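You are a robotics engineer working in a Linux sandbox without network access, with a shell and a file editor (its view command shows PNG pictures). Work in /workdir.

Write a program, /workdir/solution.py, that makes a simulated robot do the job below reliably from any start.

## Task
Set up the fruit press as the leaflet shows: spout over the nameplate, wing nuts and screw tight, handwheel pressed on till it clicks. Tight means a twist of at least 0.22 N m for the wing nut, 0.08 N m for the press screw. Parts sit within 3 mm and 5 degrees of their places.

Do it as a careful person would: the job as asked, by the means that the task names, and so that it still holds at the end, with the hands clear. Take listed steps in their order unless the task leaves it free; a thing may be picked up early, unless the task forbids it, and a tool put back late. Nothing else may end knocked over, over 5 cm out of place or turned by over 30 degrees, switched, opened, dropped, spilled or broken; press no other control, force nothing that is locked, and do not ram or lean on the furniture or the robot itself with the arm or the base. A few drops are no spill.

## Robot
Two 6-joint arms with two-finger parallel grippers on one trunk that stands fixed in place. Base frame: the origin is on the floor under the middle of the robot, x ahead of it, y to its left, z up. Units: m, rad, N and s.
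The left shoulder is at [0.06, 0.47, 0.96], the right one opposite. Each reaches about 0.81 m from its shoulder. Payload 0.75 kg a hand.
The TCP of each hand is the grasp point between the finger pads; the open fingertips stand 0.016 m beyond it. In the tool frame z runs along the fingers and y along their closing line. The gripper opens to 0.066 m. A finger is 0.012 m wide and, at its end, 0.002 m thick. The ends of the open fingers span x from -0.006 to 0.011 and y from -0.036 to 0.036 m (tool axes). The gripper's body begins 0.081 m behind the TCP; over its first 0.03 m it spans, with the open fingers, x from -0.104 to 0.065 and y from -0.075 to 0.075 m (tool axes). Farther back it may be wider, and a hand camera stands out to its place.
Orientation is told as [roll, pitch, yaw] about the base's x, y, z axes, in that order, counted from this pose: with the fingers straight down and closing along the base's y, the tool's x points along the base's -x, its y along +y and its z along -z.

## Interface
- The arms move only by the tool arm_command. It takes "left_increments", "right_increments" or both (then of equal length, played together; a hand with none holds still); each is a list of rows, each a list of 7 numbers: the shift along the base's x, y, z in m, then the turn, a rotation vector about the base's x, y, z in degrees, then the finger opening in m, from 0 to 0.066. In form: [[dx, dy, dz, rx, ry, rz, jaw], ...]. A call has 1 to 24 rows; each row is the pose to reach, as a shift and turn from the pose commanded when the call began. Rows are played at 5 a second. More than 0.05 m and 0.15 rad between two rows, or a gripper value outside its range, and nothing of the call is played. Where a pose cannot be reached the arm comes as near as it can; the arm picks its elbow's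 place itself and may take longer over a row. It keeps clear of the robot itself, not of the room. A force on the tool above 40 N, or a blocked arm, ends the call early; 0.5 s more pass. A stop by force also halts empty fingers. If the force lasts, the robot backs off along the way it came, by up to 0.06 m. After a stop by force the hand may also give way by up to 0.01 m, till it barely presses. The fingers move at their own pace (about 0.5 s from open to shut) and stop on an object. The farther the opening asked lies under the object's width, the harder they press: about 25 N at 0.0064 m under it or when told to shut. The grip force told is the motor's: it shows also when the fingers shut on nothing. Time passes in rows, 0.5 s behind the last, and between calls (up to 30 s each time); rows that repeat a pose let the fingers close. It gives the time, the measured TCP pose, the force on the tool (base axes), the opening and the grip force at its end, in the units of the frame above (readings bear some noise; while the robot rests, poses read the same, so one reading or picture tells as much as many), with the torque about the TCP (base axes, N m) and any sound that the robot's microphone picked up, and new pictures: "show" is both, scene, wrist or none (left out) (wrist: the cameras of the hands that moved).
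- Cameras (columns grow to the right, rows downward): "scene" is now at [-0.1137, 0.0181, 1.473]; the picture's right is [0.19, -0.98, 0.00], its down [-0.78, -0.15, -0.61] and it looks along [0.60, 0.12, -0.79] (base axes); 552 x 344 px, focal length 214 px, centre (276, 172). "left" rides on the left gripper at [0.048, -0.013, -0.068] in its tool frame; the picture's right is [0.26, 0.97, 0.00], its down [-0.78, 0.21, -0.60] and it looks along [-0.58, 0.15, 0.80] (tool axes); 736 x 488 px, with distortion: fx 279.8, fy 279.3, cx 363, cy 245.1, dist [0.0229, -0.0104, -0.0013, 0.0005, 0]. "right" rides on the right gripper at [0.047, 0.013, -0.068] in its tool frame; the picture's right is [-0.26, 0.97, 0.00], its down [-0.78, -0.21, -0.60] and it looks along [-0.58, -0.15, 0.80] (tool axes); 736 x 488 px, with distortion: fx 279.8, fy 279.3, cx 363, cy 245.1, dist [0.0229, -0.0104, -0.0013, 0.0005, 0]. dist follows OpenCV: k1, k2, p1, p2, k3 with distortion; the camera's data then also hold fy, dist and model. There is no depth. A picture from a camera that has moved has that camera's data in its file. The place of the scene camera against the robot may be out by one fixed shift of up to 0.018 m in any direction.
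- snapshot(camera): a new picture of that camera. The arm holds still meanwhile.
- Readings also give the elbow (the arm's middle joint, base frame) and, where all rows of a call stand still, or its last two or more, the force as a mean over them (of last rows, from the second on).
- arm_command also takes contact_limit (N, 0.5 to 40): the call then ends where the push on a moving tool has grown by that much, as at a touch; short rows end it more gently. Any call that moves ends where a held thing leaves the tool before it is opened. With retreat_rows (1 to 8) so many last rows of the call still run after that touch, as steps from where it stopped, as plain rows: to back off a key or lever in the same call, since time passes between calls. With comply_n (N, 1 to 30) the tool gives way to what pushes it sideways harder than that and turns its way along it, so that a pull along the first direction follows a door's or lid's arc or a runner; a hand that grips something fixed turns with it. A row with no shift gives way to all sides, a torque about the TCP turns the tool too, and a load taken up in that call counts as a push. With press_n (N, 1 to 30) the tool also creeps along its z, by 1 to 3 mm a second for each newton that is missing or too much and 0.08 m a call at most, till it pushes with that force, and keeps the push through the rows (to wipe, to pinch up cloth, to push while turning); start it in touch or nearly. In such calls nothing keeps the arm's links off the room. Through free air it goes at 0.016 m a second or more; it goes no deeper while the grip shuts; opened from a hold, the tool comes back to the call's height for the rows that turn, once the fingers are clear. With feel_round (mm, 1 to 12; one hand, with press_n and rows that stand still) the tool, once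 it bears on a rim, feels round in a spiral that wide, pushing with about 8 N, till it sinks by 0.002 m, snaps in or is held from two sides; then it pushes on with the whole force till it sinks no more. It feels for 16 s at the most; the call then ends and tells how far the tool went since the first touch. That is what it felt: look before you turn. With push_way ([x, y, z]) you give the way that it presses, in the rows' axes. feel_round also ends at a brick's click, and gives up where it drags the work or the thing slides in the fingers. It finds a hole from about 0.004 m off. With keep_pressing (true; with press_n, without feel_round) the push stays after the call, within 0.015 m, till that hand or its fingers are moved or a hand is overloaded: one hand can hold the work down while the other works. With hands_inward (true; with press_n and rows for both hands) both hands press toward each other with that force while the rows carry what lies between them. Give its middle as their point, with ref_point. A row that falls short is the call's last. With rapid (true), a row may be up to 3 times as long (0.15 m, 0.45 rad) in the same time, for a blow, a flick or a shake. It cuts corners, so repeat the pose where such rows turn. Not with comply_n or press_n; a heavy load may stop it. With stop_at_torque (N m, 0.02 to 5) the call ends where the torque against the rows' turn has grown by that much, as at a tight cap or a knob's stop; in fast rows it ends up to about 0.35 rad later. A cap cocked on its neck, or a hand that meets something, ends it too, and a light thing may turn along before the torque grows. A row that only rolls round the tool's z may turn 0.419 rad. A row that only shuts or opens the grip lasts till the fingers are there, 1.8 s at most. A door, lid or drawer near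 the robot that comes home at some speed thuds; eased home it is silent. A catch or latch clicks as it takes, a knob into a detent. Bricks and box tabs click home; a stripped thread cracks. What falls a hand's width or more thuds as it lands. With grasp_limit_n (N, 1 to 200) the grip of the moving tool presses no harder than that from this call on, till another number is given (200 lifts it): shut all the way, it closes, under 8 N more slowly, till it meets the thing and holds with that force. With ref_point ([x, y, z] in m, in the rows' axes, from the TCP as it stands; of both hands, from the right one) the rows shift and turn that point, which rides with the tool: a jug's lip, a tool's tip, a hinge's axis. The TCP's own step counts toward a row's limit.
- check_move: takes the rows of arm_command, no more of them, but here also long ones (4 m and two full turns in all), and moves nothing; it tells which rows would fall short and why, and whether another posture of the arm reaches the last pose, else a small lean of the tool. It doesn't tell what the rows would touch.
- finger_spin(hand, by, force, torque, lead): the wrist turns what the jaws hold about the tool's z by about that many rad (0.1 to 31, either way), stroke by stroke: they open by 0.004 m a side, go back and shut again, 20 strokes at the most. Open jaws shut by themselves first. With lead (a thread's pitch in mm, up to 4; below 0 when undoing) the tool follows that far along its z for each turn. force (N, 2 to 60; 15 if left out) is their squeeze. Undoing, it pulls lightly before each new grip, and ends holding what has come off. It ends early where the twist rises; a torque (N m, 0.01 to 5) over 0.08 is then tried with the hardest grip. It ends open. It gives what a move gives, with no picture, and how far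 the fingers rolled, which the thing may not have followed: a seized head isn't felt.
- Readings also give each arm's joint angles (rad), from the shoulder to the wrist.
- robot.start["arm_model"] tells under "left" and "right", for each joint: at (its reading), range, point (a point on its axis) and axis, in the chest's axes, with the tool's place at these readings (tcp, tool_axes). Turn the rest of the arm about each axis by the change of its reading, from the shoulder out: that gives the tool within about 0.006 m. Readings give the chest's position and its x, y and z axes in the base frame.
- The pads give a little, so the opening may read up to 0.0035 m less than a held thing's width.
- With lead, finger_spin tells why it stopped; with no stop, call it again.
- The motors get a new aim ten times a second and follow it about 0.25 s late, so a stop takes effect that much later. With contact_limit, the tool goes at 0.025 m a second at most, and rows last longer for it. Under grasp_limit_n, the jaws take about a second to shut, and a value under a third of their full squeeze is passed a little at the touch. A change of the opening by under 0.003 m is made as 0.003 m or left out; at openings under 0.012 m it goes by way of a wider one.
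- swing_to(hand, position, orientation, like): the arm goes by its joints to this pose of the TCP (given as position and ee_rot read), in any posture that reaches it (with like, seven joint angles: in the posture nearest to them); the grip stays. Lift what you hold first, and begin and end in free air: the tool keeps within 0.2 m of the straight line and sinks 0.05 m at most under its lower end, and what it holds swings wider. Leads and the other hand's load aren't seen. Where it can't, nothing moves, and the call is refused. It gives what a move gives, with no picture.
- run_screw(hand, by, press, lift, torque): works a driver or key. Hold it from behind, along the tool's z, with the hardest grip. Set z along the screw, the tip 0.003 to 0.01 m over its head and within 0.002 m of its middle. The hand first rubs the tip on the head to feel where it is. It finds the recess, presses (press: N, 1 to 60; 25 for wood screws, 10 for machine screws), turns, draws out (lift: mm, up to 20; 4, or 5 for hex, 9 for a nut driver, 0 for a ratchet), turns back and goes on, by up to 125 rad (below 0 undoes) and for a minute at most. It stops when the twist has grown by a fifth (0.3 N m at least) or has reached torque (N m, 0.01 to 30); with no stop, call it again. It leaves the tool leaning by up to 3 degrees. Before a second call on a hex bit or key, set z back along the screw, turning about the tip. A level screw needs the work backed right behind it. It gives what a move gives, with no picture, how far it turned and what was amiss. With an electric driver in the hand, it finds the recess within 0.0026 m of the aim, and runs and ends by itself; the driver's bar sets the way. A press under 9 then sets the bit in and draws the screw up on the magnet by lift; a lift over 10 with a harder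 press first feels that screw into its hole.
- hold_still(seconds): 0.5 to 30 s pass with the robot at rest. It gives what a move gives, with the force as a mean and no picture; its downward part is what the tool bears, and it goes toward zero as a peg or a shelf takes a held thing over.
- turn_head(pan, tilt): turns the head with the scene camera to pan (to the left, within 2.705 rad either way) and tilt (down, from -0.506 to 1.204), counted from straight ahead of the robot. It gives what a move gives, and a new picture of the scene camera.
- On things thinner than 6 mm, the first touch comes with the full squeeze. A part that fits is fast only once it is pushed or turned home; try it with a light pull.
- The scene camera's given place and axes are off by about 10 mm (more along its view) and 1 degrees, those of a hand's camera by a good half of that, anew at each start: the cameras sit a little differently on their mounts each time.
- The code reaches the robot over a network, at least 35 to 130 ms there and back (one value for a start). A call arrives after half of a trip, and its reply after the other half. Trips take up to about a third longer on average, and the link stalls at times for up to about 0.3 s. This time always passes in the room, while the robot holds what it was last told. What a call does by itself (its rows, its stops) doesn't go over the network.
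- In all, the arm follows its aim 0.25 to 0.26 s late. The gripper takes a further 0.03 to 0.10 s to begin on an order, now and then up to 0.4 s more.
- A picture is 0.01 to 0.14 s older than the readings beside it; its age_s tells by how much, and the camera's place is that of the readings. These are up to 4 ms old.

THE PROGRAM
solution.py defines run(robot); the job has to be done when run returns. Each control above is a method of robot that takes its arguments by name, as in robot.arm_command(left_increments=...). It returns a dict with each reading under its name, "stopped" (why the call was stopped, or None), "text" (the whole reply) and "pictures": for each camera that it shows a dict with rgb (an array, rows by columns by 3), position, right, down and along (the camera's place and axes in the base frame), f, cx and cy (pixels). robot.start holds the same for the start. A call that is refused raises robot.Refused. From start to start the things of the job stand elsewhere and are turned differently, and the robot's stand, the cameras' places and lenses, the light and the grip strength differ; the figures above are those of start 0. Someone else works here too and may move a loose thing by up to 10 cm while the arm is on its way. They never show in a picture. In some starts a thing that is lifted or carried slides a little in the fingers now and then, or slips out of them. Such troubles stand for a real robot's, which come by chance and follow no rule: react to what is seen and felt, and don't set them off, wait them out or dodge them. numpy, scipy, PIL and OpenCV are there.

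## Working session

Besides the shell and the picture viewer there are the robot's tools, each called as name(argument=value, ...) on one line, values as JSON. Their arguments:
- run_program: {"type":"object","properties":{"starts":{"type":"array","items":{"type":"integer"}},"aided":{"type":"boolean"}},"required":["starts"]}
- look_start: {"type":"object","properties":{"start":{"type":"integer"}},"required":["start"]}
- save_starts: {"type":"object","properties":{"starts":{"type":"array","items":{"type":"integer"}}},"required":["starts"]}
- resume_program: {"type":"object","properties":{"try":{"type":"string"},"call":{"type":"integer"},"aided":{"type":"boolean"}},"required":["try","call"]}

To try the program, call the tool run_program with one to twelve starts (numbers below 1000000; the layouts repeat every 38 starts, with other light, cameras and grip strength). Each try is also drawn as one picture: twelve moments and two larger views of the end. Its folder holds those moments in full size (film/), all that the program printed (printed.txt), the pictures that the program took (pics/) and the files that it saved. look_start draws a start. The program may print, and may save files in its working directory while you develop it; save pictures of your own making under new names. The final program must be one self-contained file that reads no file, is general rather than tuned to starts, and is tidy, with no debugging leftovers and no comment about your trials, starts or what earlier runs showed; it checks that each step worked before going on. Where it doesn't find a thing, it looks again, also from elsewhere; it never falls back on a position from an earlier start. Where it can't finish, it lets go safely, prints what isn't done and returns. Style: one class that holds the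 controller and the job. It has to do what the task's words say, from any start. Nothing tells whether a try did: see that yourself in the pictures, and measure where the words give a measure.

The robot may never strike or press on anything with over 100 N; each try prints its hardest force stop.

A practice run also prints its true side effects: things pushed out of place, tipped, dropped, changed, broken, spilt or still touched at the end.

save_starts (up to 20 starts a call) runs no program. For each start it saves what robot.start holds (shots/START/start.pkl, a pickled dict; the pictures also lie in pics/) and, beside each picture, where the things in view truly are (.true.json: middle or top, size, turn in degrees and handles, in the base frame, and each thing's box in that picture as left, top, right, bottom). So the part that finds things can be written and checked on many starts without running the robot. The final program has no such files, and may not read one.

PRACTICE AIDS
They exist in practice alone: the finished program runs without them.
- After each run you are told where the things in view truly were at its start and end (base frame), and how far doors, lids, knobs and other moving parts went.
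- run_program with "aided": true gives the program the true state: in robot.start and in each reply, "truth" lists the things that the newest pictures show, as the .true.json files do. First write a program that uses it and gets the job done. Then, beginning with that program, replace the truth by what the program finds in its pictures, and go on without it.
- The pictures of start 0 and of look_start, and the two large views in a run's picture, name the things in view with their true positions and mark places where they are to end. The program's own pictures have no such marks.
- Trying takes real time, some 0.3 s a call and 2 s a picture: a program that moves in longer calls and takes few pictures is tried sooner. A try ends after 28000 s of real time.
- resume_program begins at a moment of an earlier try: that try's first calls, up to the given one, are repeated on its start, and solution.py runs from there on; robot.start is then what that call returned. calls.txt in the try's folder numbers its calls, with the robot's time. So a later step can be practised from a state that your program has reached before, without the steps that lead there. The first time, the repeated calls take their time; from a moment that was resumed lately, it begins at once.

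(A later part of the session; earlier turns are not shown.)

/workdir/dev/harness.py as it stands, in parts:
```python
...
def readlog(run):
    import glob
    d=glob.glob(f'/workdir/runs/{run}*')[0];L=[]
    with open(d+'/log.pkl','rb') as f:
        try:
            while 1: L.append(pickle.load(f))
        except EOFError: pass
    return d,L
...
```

```bash
cd /workdir; cat src/f_skill.py; cat src/d_const.py
```

```text
    # ------------------------------------------------------------ taking and setting down

    def alike(self, name, pose, period=None):
        """The poses in which a part looks the same; with a period of 0, all that come of turning it about its axis."""
        period = PARTS[name].period if period is None else period
        return [pose @ rot_z(turn) for turn in np.arange(0, 2 * PI - 0.01, period or PI / 12)]

    def press_before(self, name, base):
        """The press on a base at this pose, as it stands when a part's turn has come."""
        return apply(base, np.vstack([PARTS["base"].shape.cloud] + [BUILT[other] for other in ORDER[:ORDER.index(name)]]))

    def strain(self, hand, pose, rise):
        """How awkward a tool pose is, together with the rise from it; infinite beyond reach."""
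        low = self.angles_for(hand, pose)
        joints = leeway(low)
        if joints >= 0:
            joints = min(joints, leeway(self.angles_for(hand, raised(pose, rise))))
        if joints < 0:
            return np.inf
        mishaps = sum((np.abs(offset(pose, other)) < (0.03, 0.03, 0.08, 0.3, 0.3, 0.3)).all() for other in self.mishaps[hand])
        return 1.5 * mishaps + PI - tilt_of(pose) + 0.1 * abs(low[5]) + 0.1 * abs(low[3]) + 6 * max(0.2 - joints, 0)

    def holds(self, name, poses, rise, points, among, taking=False):
        """For each hand and grasp, the best of these poses of the part, with what it costs."""
        found = {}
        for hand, index in among:
            way, best = PARTS[name].grasps[index], Record(cost=np.inf)
            grip, jaw = (way.pose, way.opening) if taking else (way.hold, way.release)
            if self.headroom(poses[0] @ grip, jaw, False) < -0.0015:
                continue
            for strain, k in sorted((self.strain(hand, pose @ grip, rise), k) for k, pose in enumerate(poses)):
                if strain >= best.cost:
                    break
                room = min(self.clearance(raised(poses[k] @ grip, height), jaw, points) for height in (0, 0.015, 0.035, 0.06))
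                room = min(room, forearm_clearance(hand, backward(hand, poses[k] @ grip), points) - 0.005)
                cost = strain + max(0.007 - room, 0) / 0.005 + way.drawback + 4 * abs((poses[k] @ grip)[2, 1])
                if room > 0.001 and cost < best.cost and self.headroom(poses[k] @ grip, jaw) > -0.0015:
                    best = found[hand, index] = Record(cost=cost, pose=poses[k])
        return found

    def carry_between(self, name, sources, targets):
        """The cheapest carry with a hand and grasp that suit both ends."""
        carries = [Record(hand=hand, way=PARTS[name].grasps[index], source=sources[hand, index].pose, goal=target.pose,
                          cost=sources[hand, index].cost + target.cost)
                   for (hand, index), target in targets.items() if (hand, index) in sources]
        return min(carries, key=lambda carry: carry.cost, default=Record(cost=np.inf))

    def free_poses(self, name, keep_off):
        """Ways to lay a part on the table, within where things stood at first, and the room it has at each."""
        spec, (low, high) = PARTS[name], self.table
        taken = np.ones(tuple(((high - low) / CELL + 2).astype(int))[::-1], np.uint8)
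        for other, pose in [item for item in self.where.items() if item[0] != name] + [("base", pose) for pose in keep_off]:
            cv2.fillConvexPoly(taken, ((apply(pose, PARTS[other].footprint)[:, :2] - low) / CELL).round().astype(np.int32), 0)
        rooms = cv2.distanceTransform(taken, cv2.DIST_L2, 5).T * CELL
        inner = (spec.footprint + spec.footprint.mean(0)) / 2
        spots, found = np.mgrid[low[0]:high[0]:0.015, low[1]:high[1]:0.015].reshape(2, -1).T, []
        for yaw in np.arange(0, max(spec.period, 0.1) - 0.01, PI / 8):
            rims = spots[:, None] + apply(rot_z(yaw) @ spec.rest, np.vstack([spec.footprint, inner]))[:, :2]
            inside = ((rims > low) & (rims < high)).all((1, 2)) & ((spots > low + 0.05) & (spots < high - (0, 0.05))).all(1)
            room = rooms[tuple(((rims[inside] - low) / CELL).round().astype(int).T)].min(0)
            found.append(np.c_[spots[inside], np.full(len(room), yaw), room][room > 0.015])
        return np.vstack(found)

    def stopovers(self, name, legs, keep_off):
        """Poses in which a part may wait between two carries, given what their hands and grasps cost; the likeliest first."""
        free = self.free_poses(name, keep_off)
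        worry = 25 * np.maximum(0.05 - free[:, 3], 0) + 15 * np.maximum(PLATFORM[0] + 0.09 - free[:, 0], 0)
        spans = {hand: np.linalg.norm(free[:, :2] - SHOULDER[hand][:2], axis=1) for hand in HANDS}
        for costs in legs:
            worry += np.min([cost + 10 * np.maximum(np.abs(spans[hand] - 0.43) - 0.11, 0) for (hand, _), cost in costs.items()], 0)
        worry += np.random.default_rng(0).uniform(0, 0.2, len(free))
        if name in NUTS and "beam" in self.fitted:
            for x, yaw in itertools.product((-0.055, 0.055), np.arange(8) * PI / 8):
                yield self.where["beam"] @ at(x, 0, 0.0158, yaw)
        for _ in range(min(200, len(free))):
            x, y, yaw, _ = free[worry.argmin()]
            worry += 0.7 * (np.hypot(free[:, 0] - x, free[:, 1] - y) < 0.06) * (1 + 9 * (free[:, 2] == yaw))
            yield at(x, y, TABLE, yaw) @ PARTS[name].rest

    def spare_pose(self, hand):
        """A free place on the table to which a hand can bring its load as it holds it."""
        load, points = self.held[hand], self.obstacles()
        for spot in self.stopovers(load.name, [{(hand, 0): 0.0}], ()):
            for pose in self.alike(load.name, spot):
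                tool = pose @ inverse(load.pose)
                if self.strain(hand, tool, 0.04) < np.inf and self.clearance(tool, OPEN, points) > 0.015:
                    return pose
        return load.source

    def plan_carry(self, name, goals, keep_off=()):
        """The next carry that takes a part toward one of the goals: straight there, or by way of a stopover.
        Without goals it goes to a spot that is clear of the base at the poses to keep off."""
        def cheapest(found):
            return {key: found[key].cost for hand in HANDS
                    for key in sorted((key for key in found if key[0] == hand), key=lambda key: found[key].cost)[:5]}

        spec, points = PARTS[name], self.obstacles(name)
        firm = choices(name, 1)
        sources = self.holds(name, self.alike(name, self.where[name]), 0.03, points, choices(name), True)
        targets = self.holds(name, goals, spec.entry - spec.proud + 0.012, points, firm) if goals else {}
        best = self.carry_between(name, sources, targets)
        best.last = True
        if best.cost < 2.5 or not sources or (goals and not targets):
            return best
        first = cheapest(sources)
        second = cheapest(targets) or {key: 0.0 for key in firm if spec.grasps[key[1]].lean < 0.01}
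        around = np.vstack([points] + [self.press_before(name, pose) for pose in keep_off[-1:]])
        for count, pose in enumerate(self.stopovers(name, (first, second), keep_off)):
            if count > 40 and best.cost < count / 16:
                break
            alike = self.alike(name, pose)
            carry = self.carry_between(name, sources, self.holds(name, alike, 0.03, points, first))
            if carry.cost + 1 < best.cost:
                onward = self.holds(name, alike, 0.03, around, second, True)
                carry.cost += 1 + aloft(name, pose) + self.carry_between(name, onward, targets or onward).cost
                carry.last = False
                best = min(best, carry, key=lambda option: option.cost)
        return best

    def plan_righting(self, name, keep_off):
        """The carry that turns a toppled part as far upright as the table lets the hand lean; let go just above the
        table, it tips on from there."""
        spec, pose, points = PARTS[name], self.where[name], self.obstacles(name)
        poses = self.alike(name, pose) if pose[2, 2] < -0.95 else [pose]
        sources = self.holds(name, poses, 0.03, points, choices(name, np.inf), True)
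        need(sources, f"there is no way to take the toppled {name}")
        spots = self.stopovers(name, [{key: hold.cost for key, hold in sources.items()}], keep_off)
        best = Record(cost=np.inf)
        for spot in itertools.islice((spot for spot in spots if not aloft(name, spot)), 8):
            for tilt in np.radians([18, 48, 72, 90]):
                poses = [spot @ at(z=0.008, yaw=yaw) @ tipped(spec.shape, tilt) for yaw in np.arange(12) * PI / 6]
                carry = self.carry_between(name, sources, self.holds(name, poses, 0.03, points, sources))
                carry.cost, carry.last = carry.cost + 3 * tilt**2, False
                best = min(best, carry, key=lambda option: option.cost)
        return best

    def inspect(self, hand, name, least=0.55):
        return self.sight(hand, self.picture(hand), name, least)

    def standoff(self, hand, pose, rise):
        """A pose this much higher than the given one, drawn back toward the shoulder if need be."""
        back = unit((SHOULDER[hand] - pose[:3, 3]) * [1, 1, 0])
        options = [at(*(back * k * 0.01 + UP * rise)) @ pose for k in range(8)]
        return next((option for option in options if leeway(self.angles_for(hand, option)) > 0), options[-1])

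    def descend(self, hand, goal, stride=0.015):
        """Lowers the tool to the goal, or till it bears on something; gives how much higher it stopped."""
        for _ in range(20):
            miss = offset(self.tool(hand), goal)
            if -miss[2] < 0.0008:
                break
            down = np.clip(-0.8 * miss[2], 0.0015, stride)
            self.nudge(hand, np.r_[miss[:2], -down, miss[3:]], FINE * [1, 1, 0.3, 1, 1, 1])
            held_up = offset(self.tool(hand), goal)[2] - miss[2] < 0.7 * down
            if self.force(hand)[2] > (6 if held_up else 12):
                break
        return -offset(self.tool(hand), goal)[2]

    def rise(self, hand, height):
        """Lifts the tool, straight up at first."""
        goal = self.standoff(hand, self.tool(hand), height)
        if height > 0.035:
            self.nudge(hand, np.r_[0, 0, 0.025, 0, 0, 0])
        self.nudge(hand, offset(self.tool(hand), goal))

    def check_hold(self, hand, view):
        """Fits the held part, to see how it sits in the fingers; if need be, allows for it having slid."""
        load, best = self.held[hand], Record(score=-1.0)
        for pose, doubt in [(load.pose, HOLD_DOUBT), (load.pose, 2.5 * HOLD_DOUBT)] + [(pose, 2.5 * HOLD_DOUBT) for pose in load.skewed]:
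            if best.score < 0.72:
                slides = np.array([between(pose, step(0.01 * six) @ pose) / 0.01 for six in np.diag(doubt)])
                fit = fit_part(view, load.name, inverse(self.seat(hand)) @ pose, slides.T @ slides, self.screens(hand, load.name))
                best = fit if fit.score > best.score + 0.07 else best
        if best.score > 0.5:
            load.pose = self.seat(hand) @ best.pose
        return best

    def check_neighbours(self, hand, view, name):
        """Finds anew the loose things near a part that do not show where they were."""
        for other in [other for other in self.where if other not in self.fitted + ["base", name]]:
            spot = self.where[other][:3, 3]
            if np.linalg.norm(spot - self.where[name][:3, 3]) < 0.25:
                fit = self.match(hand, view, other)
                if fit.share > 0.7 and fit.score < 0.4:
                    self.search(hand, view, other, spot, 0.14)

    def take(self, carry, name):
        """Picks a part up, or finds that it is gone."""
        hand, way, spec = carry.hand, carry.way, PARTS[name]
        grip = inverse(self.where[name]) @ carry.source @ way.pose
        self.stand_by(hand)
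        self.jaw[hand] = OPEN
        self.travel(hand, self.standoff(hand, self.where[name] @ grip, 0.06))
        view = self.picture(hand)
        if not self.sight(hand, view, name, 0.45).good:
            if not self.search(hand, view, name, self.where[name][:3, 3], 0.14):
                self.lose(name, self.where[name][:3, 3])
            return False
        self.check_neighbours(hand, view, name)
        if self.clearance(self.where[name] @ grip, way.opening, self.obstacles(name)) < -0.002:
            return False
        self.jaw[hand] = way.opening
        top = apply(self.where[name], spec.shape.corners)[:, 2].max()
        above = top + 0.008 - apply(self.where[name] @ grip, [0.004, 0, 0.017])[2]
        self.nudge(hand, offset(self.tool(hand), raised(self.where[name] @ grip, above + 0.008)))
        fit = self.inspect(hand, name, 0.45)
        if fit.count > 40 and fit.score < 0.25:
            self.lose(name, self.where[name][:3, 3])
            return False
        goal = self.where[name] @ grip
        self.settle(hand, raised(goal, above), FAIR, 3)
        need(self.descend(hand, goal) < 0.004, f"the fingers do not get round the {name}")
        self.settle(hand, goal, FAIR, 2)
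        self.set_jaw(hand, 0.0)
        miss = (inverse(self.tool(hand)) @ goal)[:3, 3] * [1, 0, 1]
        poses = [at(*miss) @ inverse(pose) for pose in (way.hold, way.pose)]
        self.held[hand] = Record(name=name, pose=poses[0], skewed=poses[1:] * way.skewed, release=way.release,
                                 source=carry.source, returnable=level(name, carry.source))
        height = max(0.035, self.on_press(name) * (spec.entry + 0.01))
        del self.where[name]
        need(self.width(hand) > EMPTY, f"the {name} is not between the fingers")
        if carry.last and self.in_seat(name, carry.source) and abs(offset(carry.source, carry.goal)[5]) < 0.2:
            return True
        self.rise(hand, height)
        under = PLATFORM[0] + 0.01 - apply(self.tool(hand) @ self.held[hand].pose, spec.shape.corners)[:, 0].min()
        if under > 0:
            self.nudge(hand, np.r_[under, 0, 0, 0, 0, 0])
        return True

    def let_go(self, hand):
        load, self.held[hand] = self.held[hand], None
        self.note(load.name, self.tool(hand) @ load.pose, [0.002, 0.002, 0.002, 0.03, 0.03, 0.06])
        self.set_jaw(hand, load.release)

    def set_down(self, hand, pose):
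        """Lays the held part down, feeling for the touch; one that is to tip over is let go at the pose, and sought anew."""
        load = self.held[hand]
        tipping = abs(tilt_of(pose) - tilt_of(PARTS[load.name].rest)) > 0.3 and bool(PARTS[load.name].falls)
        self.check_hold(hand, self.picture(hand))
        self.travel(hand, self.standoff(hand, pose @ inverse(load.pose), 0.04))
        self.check_hold(hand, self.picture(hand))
        self.descend(hand, raised(pose @ inverse(load.pose), 0.012))
        self.descend(hand, raised(pose @ inverse(load.pose), 0.0 if tipping else -0.012), 0.004)
        self.let_go(hand)
        if tipping:
            self.lose(load.name, pose[:3, 3])
        elif not aloft(load.name, pose):
            self.lay_flat(load.name, self.where[load.name], 0.004)
        self.rise(hand, 0.06)
        if not tipping:
            self.inspect(hand, load.name)

    def fetch(self, name, goals, keep_off=()):
        """Gets a part into the hand that can bring it to one of the goals, and gives that carry.  Without goals it
        lays the part aside."""
        for _ in range(6):
            self.find_missing()
            carry = self.plan_righting(name, keep_off) if toppled(name, self.where[name]) else self.plan_carry(name, goals, keep_off)
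            need(carry.cost < np.inf, f"there is no way to carry the {name}")
            if self.take(carry, name):
                if not carry.last:
                    self.set_down(carry.hand, carry.goal)
                if carry.last or not goals:
                    return carry
        need(False, f"the {name} could not be fetched")

# ---------------------------------------------------------------- the job

ORDER = ("pan", "basket", "bag", "plate", "block", "beam", "nut1", "nut2", "screw", "wheel")
# The parts that have play in their places.
FREE = ORDER[:5]
# What a part is centred on: the mate, the height on it, and how far that counts against the base's middle.
MATES = {"bag": ("basket", 0.03, 0.3), "plate": ("basket", 0.06, 0.3), "block": ("plate", 0.04, 0.3),
         "screw": ("beam", 0.0236, 1.0), "wheel": ("screw", 0.058, 1.0)}
NUT_THREAD = Record(pitch=0.00125, torque=0.4, creep=0.35, flats=PI, turn=0.0, height=0.002, floor=0.02)
THREADS = {"nut1": NUT_THREAD, "nut2": NUT_THREAD,
           "screw": Record(pitch=0.0015, torque=0.22, creep=0.15, flats=PI / 3, turn=PI / 6, height=0.041, floor=0.0266)}
NUTS, STUDS = ("nut1", "nut2"), (-0.1, 0.1)
# Each part in all the ways it may stand on the base, as a cloud of points.
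BUILT = {name: np.vstack([apply(at(stud, 0, PARTS[name].seat, yaw), PARTS[name].shape.cloud)
                          for stud in (STUDS if name in NUTS else [0])
                          for yaw in {"pan": (0, PI), "nut1": (0, PI / 2)}.get(name, [0])]) for name in ORDER}
PARKED = {hand: pointing((0.3, SHOULDER[hand][1], 1.08), 0.0, 0.2) for hand in HANDS}
OVERVIEW = ((0.34, 0.11, 0.1), (0.43, 0.13, 0.2), (0.25, 0.13, 0.0), (0.26, 0.4, 0.0), (0.34, 0.42, 0.1), (0.42, 0.4, 0.2))
SIDESTEPS = [at(0.035 * np.cos(a), 0.035 * np.sin(a), z) for a in np.arange(6) * PI / 3 for z in (0.02, 0.12)]
PLATFORM = (0.19, 0.838)
UPRIGHT_REACH = 0.562
EMPTY = 0.0015
CELL = 0.005
PERCH_STEP = 0.004
LEANS = [step([0, 0, 0, 0.11 * k * np.cos(a), 0.11 * k * np.sin(a), 0]) for k in range(7) for a in around(max(6 * k, 1))]
SEARCH_STEP = 0.003
SEARCH_GRID = np.mgrid[0.17:0.8:SEARCH_STEP, -0.75:0.75:SEARCH_STEP]
# An arm's unknowns: its joints' offsets, the camera's seat, and a remainder that passes.
JOINTS, SEAT, REMAINDER = slice(0, 6), slice(6, 12), slice(12, 18)
ARM_DOUBT = np.r_[[28] * 6, 3, 3, 7, 5, 5, 5, 1, 1, 1, 3, 3, 3] * 0.001
HOLD_DOUBT = np.array([0.0015, 0.0012, 0.0015, 0.04, 0.06, 0.04])
STRAY = np.array([0.006, 0.006, 0.006, 0.1, 0.1, 0.15])
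CLOSE = np.array([0.0005, 0.0005, 0.001, 0.015, 0.015, 0.01])
FINE = np.array([0.0007, 0.0007, 0.003, 0.015, 0.015, 0.008])
FAIR = np.array([0.0015, 0.0015, 0.004, 0.025, 0.025, 0.025])
LOOSE = np.array([0.0018, 0.0018, 0.002, 0.035, 0.035, 0.1])
```

```bash
cd /workdir; awk '$1>=355 && $1<=380' runs/045_start340/dev.txt | cut -c1-330 | grep -v " sight " ; echo ------; grep -n "STOP\|TROUBLE" runs/045_start345/dev.txt | cut -c1-300 | head -40
```

```text
360 settle True 2 [ 0.4 -0.3  7.9  0.6 -0.1  0.6] -> [-0.2 -0.9 -0.9 -0.5  0.5 -0.2]
364 descend 4 [ 0.  -0.1 -0.3  0.1 -0.1 -0.1] [-2.4 -1.9  1.3]
364 settle True 0 [ 0.  -0.1 -0.3  0.1 -0.1 -0.1] -> [ 0.  -0.1 -0.3  0.1 -0.1 -0.1]
366 MARK plateg 776.2 [([78.3, -103.6, 135.0], 0.814, 33)]
366 GOT plate
370 hold plate 0.79 94 [ 1.  -0.3 -0.1 -0.1 -0.6 -0.1] w 0.0406
372 STOP ["right hand out of reach, approached as far as the arm can: row 3 (row 3: the arm would meet the robot's body; ", 'stops so far: 2']
372 TROUBLE clear it the arm was stopped on its way
376 hold plate 0.77 98 [-1.  -0.3  0.   0.1  1.2 -0.2] w 0.0406
377 STOP ["right hand out of reach, approached as far as the arm can: row 2 (row 2: the arm would meet the robot's body; ", 'stops so far: 2']
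377 TROUBLE clear it the arm was stopped on its way
377 PLAN block left last 0.97 lean 18.0 drawback 0.0 0.8 s
------
468:337 TROUBLE put on the bag not found: bag
658:403 TROUBLE put on the bag not found: bag
670:427 STOP ['heard: thud']
816:538 STOP ["right hand out of reach, approached as far as the arm can: row 5 (row 5: the arm would meet the robot's body; "]
817:538 TROUBLE get block the arm was stopped on its way
845:553 STOP ["right hand out of reach, approached as far as the arm can: row 4 (row 4: the arm would meet the robot's body; "]
846:553 TROUBLE get block the arm was stopped on its way
936:714 STOP ['heard: thud']
1005:793 TROUBLE get screw the fingers do not get round the screw
1012:806 TROUBLE get screw the fingers do not get round the screw
1024:831 STOP ['heard: thud, thud']
1149:889 TROUBLE get wheel not found: wheel
1270:941 STOP ["right hand out of reach, approached as far as the arm can: row 2 (row 2: the arm would meet the robot's body; "]
1271:941 TROUBLE get wheel the arm was stopped on its way
```

```bash
cd /workdir; sed -n 1,200p dev/core.py | head -170; sed -n 1,60p dev/harness.py
```

```text
import sys,os;sys.path.insert(0,'/workdir/dev')
from harness import *
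import glob
exec(compile(''.join(open(f).read() for f in sorted(glob.glob('/workdir/src/*.py'))),'/workdir/dev/all.py','exec'))
open('/workdir/dev/all.py','w').write(''.join(open(f).read() for f in sorted(glob.glob('/workdir/src/*.py'))))
def pose_of(t):
    T=at(*t['centre'][:2],TABLE,np.radians(t['yaw']))
    if t['name']=='juice pan': T=T@at(0,.015)
    if t['name']=='press screw': T=at(*t['centre'],np.radians(t['yaw']+180))@rot_y(np.radians(79))@at(z=-.032)
    return T
def truth_poses(s):
    from lays import lay
    out={}
    for t in lay(s%38):
        if t['name'] not in NAMES: continue
        n=NAMES[t['name']];n=n if n!='nut' else 'nut2' if 'nut1' in out else 'nut1';T=at(*t['centre'][:2],TABLE,np.radians(t['yaw']))
        if n=='pan': T=T@at(0,.015)
        if n=='screw': T=at(*t['centre'],np.radians(t['yaw']+180))@rot_y(np.radians(79))@at(z=-.032)
        out[n]=T
    return out
def mm(v): return np.round(np.r_[np.asarray(v)[:3]*1e3,np.degrees(np.asarray(v)[3:])],1)
class Dev(FruitPress):
    "keeps overlays of the fits, and checkpoints"
    base_n=0;verbose=True
    def log(s,*a):
        with open('dev.txt','a') as f: print(s.robot.n+s.base_n,*a,file=f)
    def picture(s,hand):
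        v=super().picture(hand);v.n=s.robot.n;v.hand=hand;return v
    def keep(s,hand,view,name,fit):
        px=visible_edges(view,PARTS[name].shape,fit.pose,s.screens(hand,name))[2]
        with open('fits.pkl','ab') as f: pickle.dump((getattr(view,'n',0),hand,name,fit.score,px),f)
    def sight(s,hand,view,name,*a,**k):
        before=offset(s.tool(hand),s.where[name]);f=super().sight(hand,view,name,*a,**k);s.keep(hand,view,name,f)
        f.count and s.log('sight',hand,name,round(f.score,2),f.count,round(f.surprise,1),f.good,mm(offset(s.tool(hand),s.where[name])-before)[:3]);return f
    def check_hold(s,hand,view):
        b=s.held[hand].pose;f=super().check_hold(hand,view);s.keep(hand,view,s.held[hand].name,f)
        s.log('hold',s.held[hand].name,round(f.score,2),f.count,mm(between(b,s.held[hand].pose)),'w',s.width(hand));return f
    def settle(s,hand,goal,*a,**k):
        n=s.robot.n;b=mm(offset(goal,s.tool(hand)));r=super().settle(hand,goal,*a,**k);s.log('settle',r,s.robot.n-n,b,'->',mm(offset(goal,s.tool(hand))));return r
    def descend(s,hand,goal,*a,**k):
        n=s.robot.n;r=super().descend(hand,goal,*a,**k);s.log('descend',s.robot.n-n,mm(offset(goal,s.tool(hand))),s.force(hand));return r
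    def call(s,name,**k):
        r=super().call(name,**k)
        if r.get('stopped') or r.get('heard') or 'out of reach' in r['text']: s.log('STOP',[l[:110] for l in r['text'].split('\n') if not l.startswith(('left_','right_','clock','chest','head','right j','left j'))])
        return r
    def plan_carry(s,name,*a,**k):
        t=time.time();c=super().plan_carry(name,*a,**k)
        if c.cost<np.inf: s.log('PLAN',name,c.hand,'last' if c.last else c.goal[:2,3].round(2),round(c.cost,2),'lean',np.degrees(c.way.lean).round(),'drawback',c.way.drawback,round(time.time()-t,1),'s')
        return c
    def true_note(s,name):
        T=s.reading.get('truth') or [];b=[t for t in T if t['name']=='press base']
        if not b: return ''
        B=pose_of(b[0]);return [(mm(between(B,pose_of({**t,'name':t['name'].replace('press screw','')})))[[0,1,5]].tolist(),t['centre'][2],t['tilt']) for t in T if NAMES.get(t['name'])==name.rstrip('12') and t['centre'][2]>.775]
    def mark(s,tag):
        n=s.robot.n+s.base_n;s.log('MARK',tag,s.reading['clock'],s.true_note(tag[:-1]));pickle.dump({k:v for k,v in s.__dict__.items() if k!='robot'},open(f'state_{tag}.pkl','wb'))
        open(f'state_{tag}.n','w').write(str(n))
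def resume(robot,run,tag,cls=Dev):
    d=glob.glob(f'/workdir/runs/{run}*')[0];s=cls.__new__(cls);s.__dict__.update(pickle.load(open(f'{d}/state_{tag}.pkl','rb')));s.robot=Logger(robot);s.base_n=int(open(f'{d}/state_{tag}.n').read());return s
def fits(run):
    d=glob.glob(f'/workdir/runs/{run}*')[0];out=[]
    with open(d+'/fits.pkl','rb') as f:
        try:
            while 1: out.append(pickle.load(f))
        except EOFError: pass
    return d,out
def show(run,ns,cols=3,scale=.75,box=None,centre=None):
    d,F=fits(run);ims=[]
    for n in ns:
        for f in glob.glob(f'{d}/im{n:04d}_*.png'):
            fs=[x for x in F if x[0]==n];px=np.vstack([x[4] for x in fs]+[np.zeros((0,2))])
            ims.append(overlay(cv2.imread(f)[:,:,::-1],px,scale,box,f'{n} '+' '.join(f'{x[2]}{x[3]:.2f}' for x in fs),centre))
    mosaic(ims,cols=cols)

def hull_of(P):
    c=np.vstack([apply(p,PARTS[n].footprint)[:,:2] for n,p in P.items()]);return np.maximum(c.min(0)-.03,[PLATFORM[0]+.01,-9]),np.minimum(c.max(0)+.03,[c[:,0].min()+.40,9])
def replay(run,tag,cls=None,until=10**9):
    "offline: a program state at a mark, fed with the logged replies"
    os.chdir('/tmp');r=Replay(run,until);d=r.d;cls=cls or Quiet;s=cls.__new__(cls);s.__dict__.update(pickle.load(open(f'{d}/state_{tag}.pkl','rb')));s.base_n=0;s.robot=r;r.n=int(open(f'{d}/state_{tag}.n').read());return s
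class Quiet(Dev):
    def log(s,*a): s.verbose and print(s.robot.n,*a)
    def keep(s,*a): pass
    def mark(s,*a): pass
import pickle,cv2,numpy as np,time,traceback
np.set_printoptions(precision=4,suppress=True,linewidth=170)
class Logger:
    "robot proxy: logs all calls for offline replay"
    def __init__(s,robot):
        s._r=robot;s.Refused=robot.Refused;s.start=robot.start;s.log=[];s.truth={};s._f=open('log.pkl','wb');s.n=-1;s._note('start',{},robot.start)
    def _note(s,name,kw,r):
        s.n+=1;r=dict(r);pics=r.get('pictures') or {}
        for c,p in pics.items(): cv2.imwrite(f'im{s.n:04d}_{c}.png',p['rgb'][:,:,::-1])
        r['pictures']={c:{k:v for k,v in p.items() if k!='rgb'} for c,p in pics.items()}
        pickle.dump((name,kw,r),s._f);s._f.flush()
    def __getattr__(s,name):
        def f(**kw):
            r=getattr(s._r,name)(**kw);s._note(name,kw,r);return r
        return f
def readlog(run):
    import glob
    d=glob.glob(f'/workdir/runs/{run}*')[0];L=[]
    with open(d+'/log.pkl','rb') as f:
        try:
            while 1: L.append(pickle.load(f))
        except EOFError: pass
    return d,L
def withpics(d,L,n):
    r=dict(L[n][2]);r['pictures']={c:{**p,'rgb':cv2.imread(f'{d}/im{n:04d}_{c}.png')[:,:,::-1].copy()} for c,p in r['pictures'].items()};return r
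class End(BaseException): pass
class Replay:
    class Refused(Exception): pass
    def __init__(s,run,until=10**9): s.d,s.L=readlog(run);s.n=0;s.until=until;s.start=withpics(s.d,s.L,0)
    def __getattr__(s,name):
        def f(**kw):
            s.n+=1
            if s.n>=len(s.L) or s.n>s.until: raise End()
            if s.L[s.n][0]!=name: print('DIVERGED at',s.n,name,s.L[s.n][0]);raise End()
            return withpics(s.d,s.L,s.n)
        return f
NAMES={'press base':'base','juice pan':'pan','slatted basket':'basket','apple pulp bag':'bag','pressing plate':'plate','thrust block':'block','press beam':'beam','wing nut':'nut','press screw':'screw','handwheel':'wheel','screw holder':'holder'}
def mosaic(ims,out='/workdir/dev/v.png',cols=3):
    H=max(i.shape[0] for i in ims);W=max(i.shape[1] for i in ims)
    ims=[cv2.copyMakeBorder(i,0,H-i.shape[0],0,W-i.shape[1],cv2.BORDER_CONSTANT) for i in ims]
    while len(ims)%cols: ims.append(ims[0]*0)
    cv2.imwrite(out,np.vstack([np.hstack(ims[i:i+cols]) for i in range(0,len(ims),cols)]))
def overlay(rgb,pixels,scale=2,box=None,label='',centre=None):
    im=cv2.resize(rgb[:,:,::-1],None,fx=scale,fy=scale,interpolation=cv2.INTER_CUBIC)
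    for u in pixels: cv2.circle(im,tuple(((u+.5)*scale*8-4).astype(int)),7,(0,255,0),-1,cv2.LINE_AA,3)
    if box:
        c=np.array(centre)*scale if centre is not None else (pixels.min(0)+pixels.max(0))/2*scale if len(pixels) else np.array([300,200])
        im=cv2.getRectSubPix(im,box,tuple(map(float,c)))
    im=cv2.rotate(im,cv2.ROTATE_180);cv2.putText(im,str(label),(3,14),0,.5,(0,255,255),1);return im
```

```bash
cd /workdir; ls runs/045_start340; sed -n 360,378p runs/045_start340/calls.txt | cut -c1-400; awk '$1>=345 && $1<=372' runs/045_start340/dev.txt | cut -c1-200 | grep -v " sight "
```

```text
calls.txt
dev.txt
film
film.png
fits.pkl
im0000_left.png
im0000_right.png
im0000_scene.png
im0004_left.png
im0006_left.png
im0008_left.png
im0010_left.png
im0012_left.png
im0014_left.png
im0017_right.png
im0019_right.png
im0021_right.png
im0023_right.png
im0025_right.png
im0027_right.png
im0029_right.png
im0032_right.png
im0034_right.png
im0043_right.png
im0046_right.png
im0056_right.png
im0059_left.png
im0076_left.png
im0078_left.png
im0094_left.png
im0096_left.png
im0098_left.png
im0100_left.png
im0103_right.png
im0105_right.png
im0107_right.png
im0110_left.png
im0112_left.png
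im0123_scene.png
im0130_right.png
im0132_right.png
im0134_right.png
im0136_right.png
im0138_right.png
im0146_right.png
im0148_right.png
im0151_right.png
im0166_right.png
im0170_right.png
im0172_right.png
im0174_right.png
im0186_scene.png
im0192_right.png
im0194_right.png
im0196_right.png
im0198_right.png
im0200_right.png
im0202_right.png
im0204_right.png
im0207_left.png
im0209_left.png
im0211_left.png
im0213_left.png
im0215_left.png
im0217_left.png
im0220_right.png
im0222_right.png
im0224_right.png
im0226_right.png
im0228_right.png
im0230_right.png
im0232_right.png
im0234_right.png
im0236_right.png
im0239_left.png
im0241_left.png
im0248_right.png
im0250_right.png
im0252_right.png
im0254_right.png
im0256_right.png
im0258_right.png
im0260_right.png
im0262_right.png
im0264_right.png
im0267_left.png
im0269_left.png
im0271_left.png
im0273_left.png
im0275_left.png
im0277_left.png
im0280_right.png
im0282_right.png
im0284_right.png
im0286_right.png
im0288_right.png
im0290_right.png
im0292_right.png
im0294_right.png
im0296_right.png
im0298_right.png
im0300_right.png
im0302_right.png
im0304_right.png
im0306_right.png
im0308_right.png
im0314_right.png
im0316_scene.png
im0319_left.png
im0321_left.png
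im0334_scene.png
im0342_right.png
im0344_right.png
im0346_right.png
im0348_right.png
im0351_left.png
im0353_left.png
im0356_right.png
im0358_right.png
im0370_right.png
im0376_right.png
im0380_left.png
im0382_left.png
im0393_scene.png
im0399_right.png
im0406_right.png
im0410_left.png
im0412_left.png
im0414_left.png
im0416_left.png
im0426_left.png
im0428_left.png
im0440_left.png
im0442_right.png
im0451_right.png
im0455_left.png
im0457_left.png
im0465_left.png
im0468_left.png
im0475_left.png
im0480_right.png
im0482_right.png
im0484_right.png
im0486_right.png
im0488_right.png
im0490_right.png
im0492_right.png
im0494_right.png
im0496_right.png
im0498_right.png
im0501_left.png
im0503_left.png
im0505_left.png
im0507_left.png
im0509_left.png
im0511_left.png
im0514_right.png
im0516_right.png
im0518_right.png
im0520_right.png
im0522_right.png
im0524_right.png
im0526_right.png
im0528_right.png
im0530_right.png
im0532_right.png
im0534_right.png
im0536_right.png
im0538_right.png
im0540_right.png
im0542_right.png
im0546_right.png
im0551_right.png
im0556_right.png
im0559_scene.png
im0561_right.png
im0563_right.png
im0565_right.png
im0567_right.png
im0569_right.png
im0571_right.png
im0573_right.png
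im0575_right.png
im0577_right.png
im0579_right.png
im0581_right.png
im0583_right.png
im0585_right.png
im0587_right.png
im0589_right.png
im0591_right.png
im0593_right.png
im0595_right.png
im0597_right.png
im0599_right.png
im0601_right.png
im0603_right.png
im0605_right.png
im0607_right.png
im0609_right.png
im0611_right.png
im0613_right.png
im0615_right.png
im0617_right.png
im0619_right.png
im0623_right.png
im0628_right.png
im0633_right.png
im0636_scene.png
im0639_right.png
im0643_left.png
im0647_right.png
im0651_left.png
im0653_left.png
im0655_left.png
im0659_right.png
im0663_left.png
im0665_left.png
im0667_left.png
im0671_right.png
im0675_left.png
im0677_left.png
im0679_left.png
im0683_right.png
im0687_left.png
im0689_left.png
im0691_left.png
im0695_right.png
im0699_right.png
im0704_right.png
im0709_right.png
im0712_scene.png
im0715_right.png
im0717_right.png
im0719_right.png
im0721_right.png
im0724_left.png
im0726_left.png
im0728_left.png
im0730_left.png
im0732_left.png
im0734_left.png
im0737_right.png
im0739_right.png
im0741_right.png
im0743_right.png
im0745_right.png
im0747_right.png
im0749_right.png
im0751_right.png
im0753_right.png
im0755_right.png
im0757_right.png
im0760_left.png
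im0762_left.png
im0764_left.png
im0766_left.png
im0768_left.png
im0770_left.png
im0773_right.png
im0775_right.png
im0777_right.png
im0779_right.png
im0781_right.png
im0783_right.png
im0785_right.png
im0787_right.png
im0789_right.png
im0792_left.png
im0794_left.png
im0796_left.png
im0798_left.png
im0800_left.png
im0802_left.png
im0805_right.png
im0807_right.png
im0809_right.png
im0811_right.png
im0813_right.png
im0816_left.png
im0818_left.png
im0820_left.png
im0822_left.png
im0824_left.png
im0826_left.png
im0829_right.png
im0831_right.png
im0835_right.png
im0840_right.png
im0845_right.png
im0848_scene.png
im0852_right.png
im0857_right.png
log.pkl
pics
printed.txt
solution.py
state_basketg.n
state_basketg.pkl
state_blockg.n
state_blockg.pkl
state_itc.n
state_itc.pkl
state_nameplatef.n
state_nameplatef.pkl
state_pang.n
state_pang.pkl
state_panp.n
state_panp.pkl
state_partsf.n
state_partsf.pkl
state_plateg.n
state_plateg.pkl
state_reachd.n
state_reachd.pkl
360 768.7 s arm_command
361 769.9 s arm_command
362 770.9 s arm_command
363 771.9 s arm_command
364 772.9 s arm_command
365 774.6 s arm_command
366 776.2 s arm_command
367 777.4 s arm_command
368 778.8 s arm_command
369 780.0 s arm_command
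370 780.1 s snapshot
371 786.5 s arm_command
372 787.7 s arm_command
373 788.7 s arm_command
374 789.9 s arm_command
375 791.3 s arm_command
376 791.4 s snapshot
377 792.6 s arm_command
378 797.9 s arm_command
346 search right plate 1.49 [0.517 0.024 0.765] (True, np.float64(33.0))
348 search right plate 0.94 [0.514 0.026 0.766] (True, np.float64(21.0))
351 search left plate 0.63 [0.738 0.107 0.74 ] (False, np.float64(0.0))
353 search left plate 1.58 [0.517 0.026 0.765] (True, np.float64(34.0))
353 PLAN plate right last 3.78 lean 60.0 drawback 0.0 2.6 s
360 settle True 2 [ 0.4 -0.3  7.9  0.6 -0.1  0.6] -> [-0.2 -0.9 -0.9 -0.5  0.5 -0.2]
364 descend 4 [ 0.  -0.1 -0.3  0.1 -0.1 -0.1] [-2.4 -1.9  1.3]
364 settle True 0 [ 0.  -0.1 -0.3  0.1 -0.1 -0.1] -> [ 0.  -0.1 -0.3  0.1 -0.1 -0.1]
366 MARK plateg 776.2 [([78.3, -103.6, 135.0], 0.814, 33)]
366 GOT plate
370 hold plate 0.79 94 [ 1.  -0.3 -0.1 -0.1 -0.6 -0.1] w 0.0406
372 STOP ["right hand out of reach, approached as far as the arm can: row 3 (row 3: the arm would meet the robot's body; ", 'stops so far: 2']
372 TROUBLE clear it the arm was stopped on its way
```

```bash
cd /workdir/dev; cat > t50.py <<'E'
from core import *
for run,ns in (('045_start340',(366,370,371,372,377,857,858)),('045_start345',(536,537,538,552,553,940,941))):
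    d,L=readlog(run)
    for n in ns:
        if n>=len(L): continue
        name,kw,r=L[n]
        print(run,n,name,np.round(r.get('right_position',0),3),np.round(r.get('right_joint angles',0),2),'elbow',r.get('right_elbow'),'left',r.get('left_position'))
        if 'out of reach' in r['text']: print('   ',[l for l in r['text'].split('\n') if 'reach' in l]); print(np.round(kw['right_increments'],3)[[0,1,2,-1]])
E
python3 t50.py; cat ../src/a_geom.py | sed -n 1,140p
```

```text
045_start340 366 arm_command [0.53  0.016 0.821] [0.77 0.94 0.   1.01 0.23 0.56 0.21] elbow [0.2602, -0.278, 1.0889] left [0.3007, 0.4643, 1.0785]
045_start340 370 snapshot 0 0 elbow None left None
045_start340 371 arm_command [ 0.318 -0.108  0.831] [ 1.22  0.5   0.    1.81 -0.82  0.96  1.75] elbow [0.1269, -0.285, 1.1939] left [0.3005, 0.4644, 1.0784]
045_start340 372 arm_command [ 0.31  -0.13   0.834] [ 1.33  0.5   0.    2.   -1.23  1.02  2.42] elbow [0.1079, -0.2791, 1.1939] left [0.3004, 0.4644, 1.0784]
    ["right hand out of reach, approached as far as the arm can: row 3 (row 3: the arm would meet the robot's body; short by 0.005 m and 0.035 rad)"]
[[ -0.014  -0.009  -0.009  -0.187  -6.456  -0.416   0.   ]
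 [ -0.028  -0.015  -0.014   1.23  -12.598   0.48    0.   ]
 [ -0.041  -0.018  -0.018   4.016 -17.951   2.435   0.   ]
 [ -0.059  -0.018  -0.021   9.054 -23.121   6.026   0.   ]]
045_start340 377 arm_command [ 0.276 -0.127  0.846] [ 1.43  0.46  0.    2.07 -1.25  1.06  2.34] elbow [0.0859, -0.285, 1.2021] left [0.3003, 0.4645, 1.0784]
    ["right hand out of reach, approached as far as the arm can: row 2 (row 2: the arm would meet the robot's body; short by 0.024 m and 0.052 rad)"]
[[-0.014  0.002 -0.028 -1.05  -2.533  2.886  0.   ]
 [-0.029  0.002 -0.055 -1.73  -4.623  6.388  0.   ]
 [-0.045  0.    -0.082 -2.106 -6.137 10.383  0.   ]
 [-0.045  0.    -0.082 -2.106 -6.137 10.383  0.   ]]
045_start340 857 snapshot 0 0 elbow None left None
045_start340 858 arm_command [0.256 0.013 0.832] [ 1.49  0.78  0.    1.41 -0.99  1.2   1.85] elbow [0.0811, -0.218, 1.132] left [0.3005, 0.4644, 1.0815]
    ["right hand out of reach, approached as far as the arm can: row 3 (row 3: the arm would meet the robot's body; short by 0.023 m and 0.017 rad)"]
[[-0.001  0.    -0.033 -1.059  1.028 -0.105  0.066]
 [-0.002 -0.002 -0.065 -2.123  2.1   -0.292  0.066]
 [-0.003 -0.004 -0.087 -2.837  2.837 -0.463  0.066]
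 [-0.003 -0.004 -0.087 -2.837  2.837 -0.463  0.066]]
045_start345 536 arm_command [ 0.138 -0.527  0.952] [-0.63 -1.09  0.    2.67  0.    1.38  0.24] elbow [-0.1332, -0.3302, 1.1521] left [0.2991, 0.4652, 1.0801]
045_start345 537 snapshot 0 0 elbow None left None
045_start345 538 arm_command [ 0.146 -0.508  0.941] [-0.14 -0.96  0.    2.67 -0.13  1.4   1.13] elbow [-0.15, -0.4391, 1.1809] left [0.299, 0.4652, 1.0801]
    ["right hand out of reach, approached as far as the arm can: row 5 (row 5: the arm would meet the robot's body; short by 0.009 m and 0.14 rad)"]
[[  0.003   0.005  -0.002   1.251   1.613  -5.987   0.066]
 [  0.005   0.01   -0.005   1.592   3.169 -12.243   0.066]
 [  0.009   0.015  -0.006   1.038   4.319 -18.484   0.066]
 [  0.027   0.042  -0.011  -7.206  -1.288 -45.843   0.066]]
045_start345 552 snapshot 0 0 elbow None left None
045_start345 553 arm_command [ 0.146 -0.509  0.942] [-0.17 -0.98  0.    2.67 -0.12  1.4   1.08] elbow [-0.152, -0.4341, 1.1781] left [0.2988, 0.4652, 1.0806]
    ["right hand out of reach, approached as far as the arm can: row 4 (row 4: the arm would meet the robot's body; short by 0.003 m and 0.07 rad)"]
[[  0.003   0.005  -0.002   1.281   1.665  -5.986   0.066]
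 [  0.005   0.01   -0.005   1.648   3.274 -12.241   0.066]
 [  0.008   0.014  -0.007   1.113   4.477 -18.483   0.066]
 [  0.026   0.041  -0.012  -7.203  -1.049 -46.067   0.066]]
045_start345 940 snapshot 0 0 elbow None left None
045_start345 941 arm_command [ 0.126 -0.446  0.954] [ 0.23 -1.17  0.    2.67  0.04  1.52 -0.19] elbow [-0.1851, -0.5291, 1.1331] left [0.2998, 0.4651, 1.0805]
    ["right hand out of reach, approached as far as the arm can: row 2 (row 2: the arm would meet the robot's body; short by 0.004 m and 0.035 rad)"]
[[  0.002  -0.011  -0.003  -2.319   2.004   5.602   0.066]
 [  0.003  -0.021  -0.006  -2.944   4.156  11.651   0.066]
 [  0.003  -0.031  -0.008  -1.926   5.489  17.745   0.066]
 [ -0.001  -0.072  -0.01    2.749 -11.321  44.552   0.066]]
"""Sets up the fruit press with two soft arms and their hand cameras.

Every part has a small geometric model.  Fitting a model to the edges in a picture gives the part's pose; a
Kalman filter turns those fits into the places of the parts and into a calibration of both arms.
"""
import copy
import functools
import heapq
import itertools
from types import SimpleNamespace as Record

import cv2
import numpy as np
from scipy.spatial import ConvexHull, cKDTree
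from scipy.spatial.transform import Rotation

PI = np.pi
MM = 0.001
TABLE = 0.74
OPEN = 0.066
EYE = np.eye(4)
UP = np.array([0.0, 0.0, 1.0])


def need(condition, trouble):
    """Breaks off the present attempt unless the condition holds."""
    if not condition:
        raise RuntimeError(trouble)


# ---------------------------------------------------------------- poses


def unit(v):
    return np.asarray(v, float) / (np.linalg.norm(v) + 1e-12)


def wrap(angle, period=2 * PI):
    return (angle + period / 2) % period - period / 2


def rot_x(a):
    c, s = np.cos(a), np.sin(a)
    return np.array([[1, 0, 0, 0], [0, c, -s, 0], [0, s, c, 0], [0, 0, 0, 1]])


def rot_y(a):
    c, s = np.cos(a), np.sin(a)
    return np.array([[c, 0, s, 0], [0, 1, 0, 0], [-s, 0, c, 0], [0, 0, 0, 1]])


def rot_z(a):
    c, s = np.cos(a), np.sin(a)
    return np.array([[c, -s, 0, 0], [s, c, 0, 0], [0, 0, 1, 0], [0, 0, 0, 1]])


def at(x=0.0, y=0.0, z=0.0, yaw=0.0):
    pose = rot_z(yaw)
    pose[:3, 3] = x, y, z
    return pose


def frame(axes, origin):
    pose = np.eye(4)
    pose[:3, :3], pose[:3, 3] = axes, origin
    return pose


def inverse(pose):
    return frame(pose[:3, :3].T, -pose[:3, :3].T @ pose[:3, 3])


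def apply(pose, points):
    return np.asarray(points) @ pose[:3, :3].T + pose[:3, 3]


def step(six):
    """The pose of a shift and a rotation vector."""
    return frame(cv2.Rodrigues(np.array(six[3:], float))[0], six[:3])


def carried(pose):
    """How a small step in a frame reads in a frame that has this pose in the first."""
    back, (x, y, z) = pose[:3, :3].T, pose[:3, 3]
    return np.block([[back, back @ [[0, z, -y], [-z, 0, x], [y, -x, 0]]], [np.zeros((3, 3)), back]])


def turn_of(axes):
    return Rotation.from_matrix(axes).as_rotvec()


def between(a, b):
    """The step, in the axes of a, that leads from a to b."""
    change = inverse(a) @ b
    return np.r_[change[:3, 3], turn_of(change[:3, :3])]


def offset(a, b):
    """The shift and the turn, in base axes, that lead from a to b."""
    return np.r_[b[:3, 3] - a[:3, 3], turn_of(b[:3, :3] @ a[:3, :3].T)]


def moved(pose, six):
    """The pose after a shift and a turn about its own origin, both in base axes."""
    change = step(six)
    return frame(change[:3, :3] @ pose[:3, :3], pose[:3, 3] + change[:3, 3])


def raised(pose, height):
    return at(z=height) @ pose


def yaw_of(pose):
    return np.arctan2(pose[1, 0] - pose[0, 1], pose[0, 0] + pose[1, 1])


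def tilt_of(pose):
    return np.arccos(np.clip(pose[2, 2], -1, 1))


def pointing(position, azimuth, lean=0.0, spin=0.0):
    """A tool pose with the fingers down, leaning toward the azimuth and spun about its own z."""
    return at(*position, azimuth) @ rot_y(PI - lean) @ rot_z(spin)


# ---------------------------------------------------------------- arms

HANDS = ("left", "right")
SHOULDER = {"left": np.array([0.06, 0.47, 0.96]), "right": np.array([0.06, -0.47, 0.96])}
MIRROR = {"left": np.array([-1, 1, 1, -1, 1, -1]), "right": np.ones(6)}
UPPER_ARM, ELBOW_BEND, FOREARM, HAND = np.hypot(0.06, 0.3), np.arctan2(0.06, 0.3), 0.3, 0.1997
LOWEST = np.array([-1.9, -1.7, 0.3, -2.0, 0.25, -2.85])
HIGHEST = np.array([1.9, 1.15, 2.9, 2.0, 2.1, 2.85])


def elbow_frame(hand, q):
    return at(*SHOULDER[hand], q[0]) @ rot_y(q[1]) @ at(0.06, 0, 0.3) @ rot_y(q[2])


def forward(hand, q):
```

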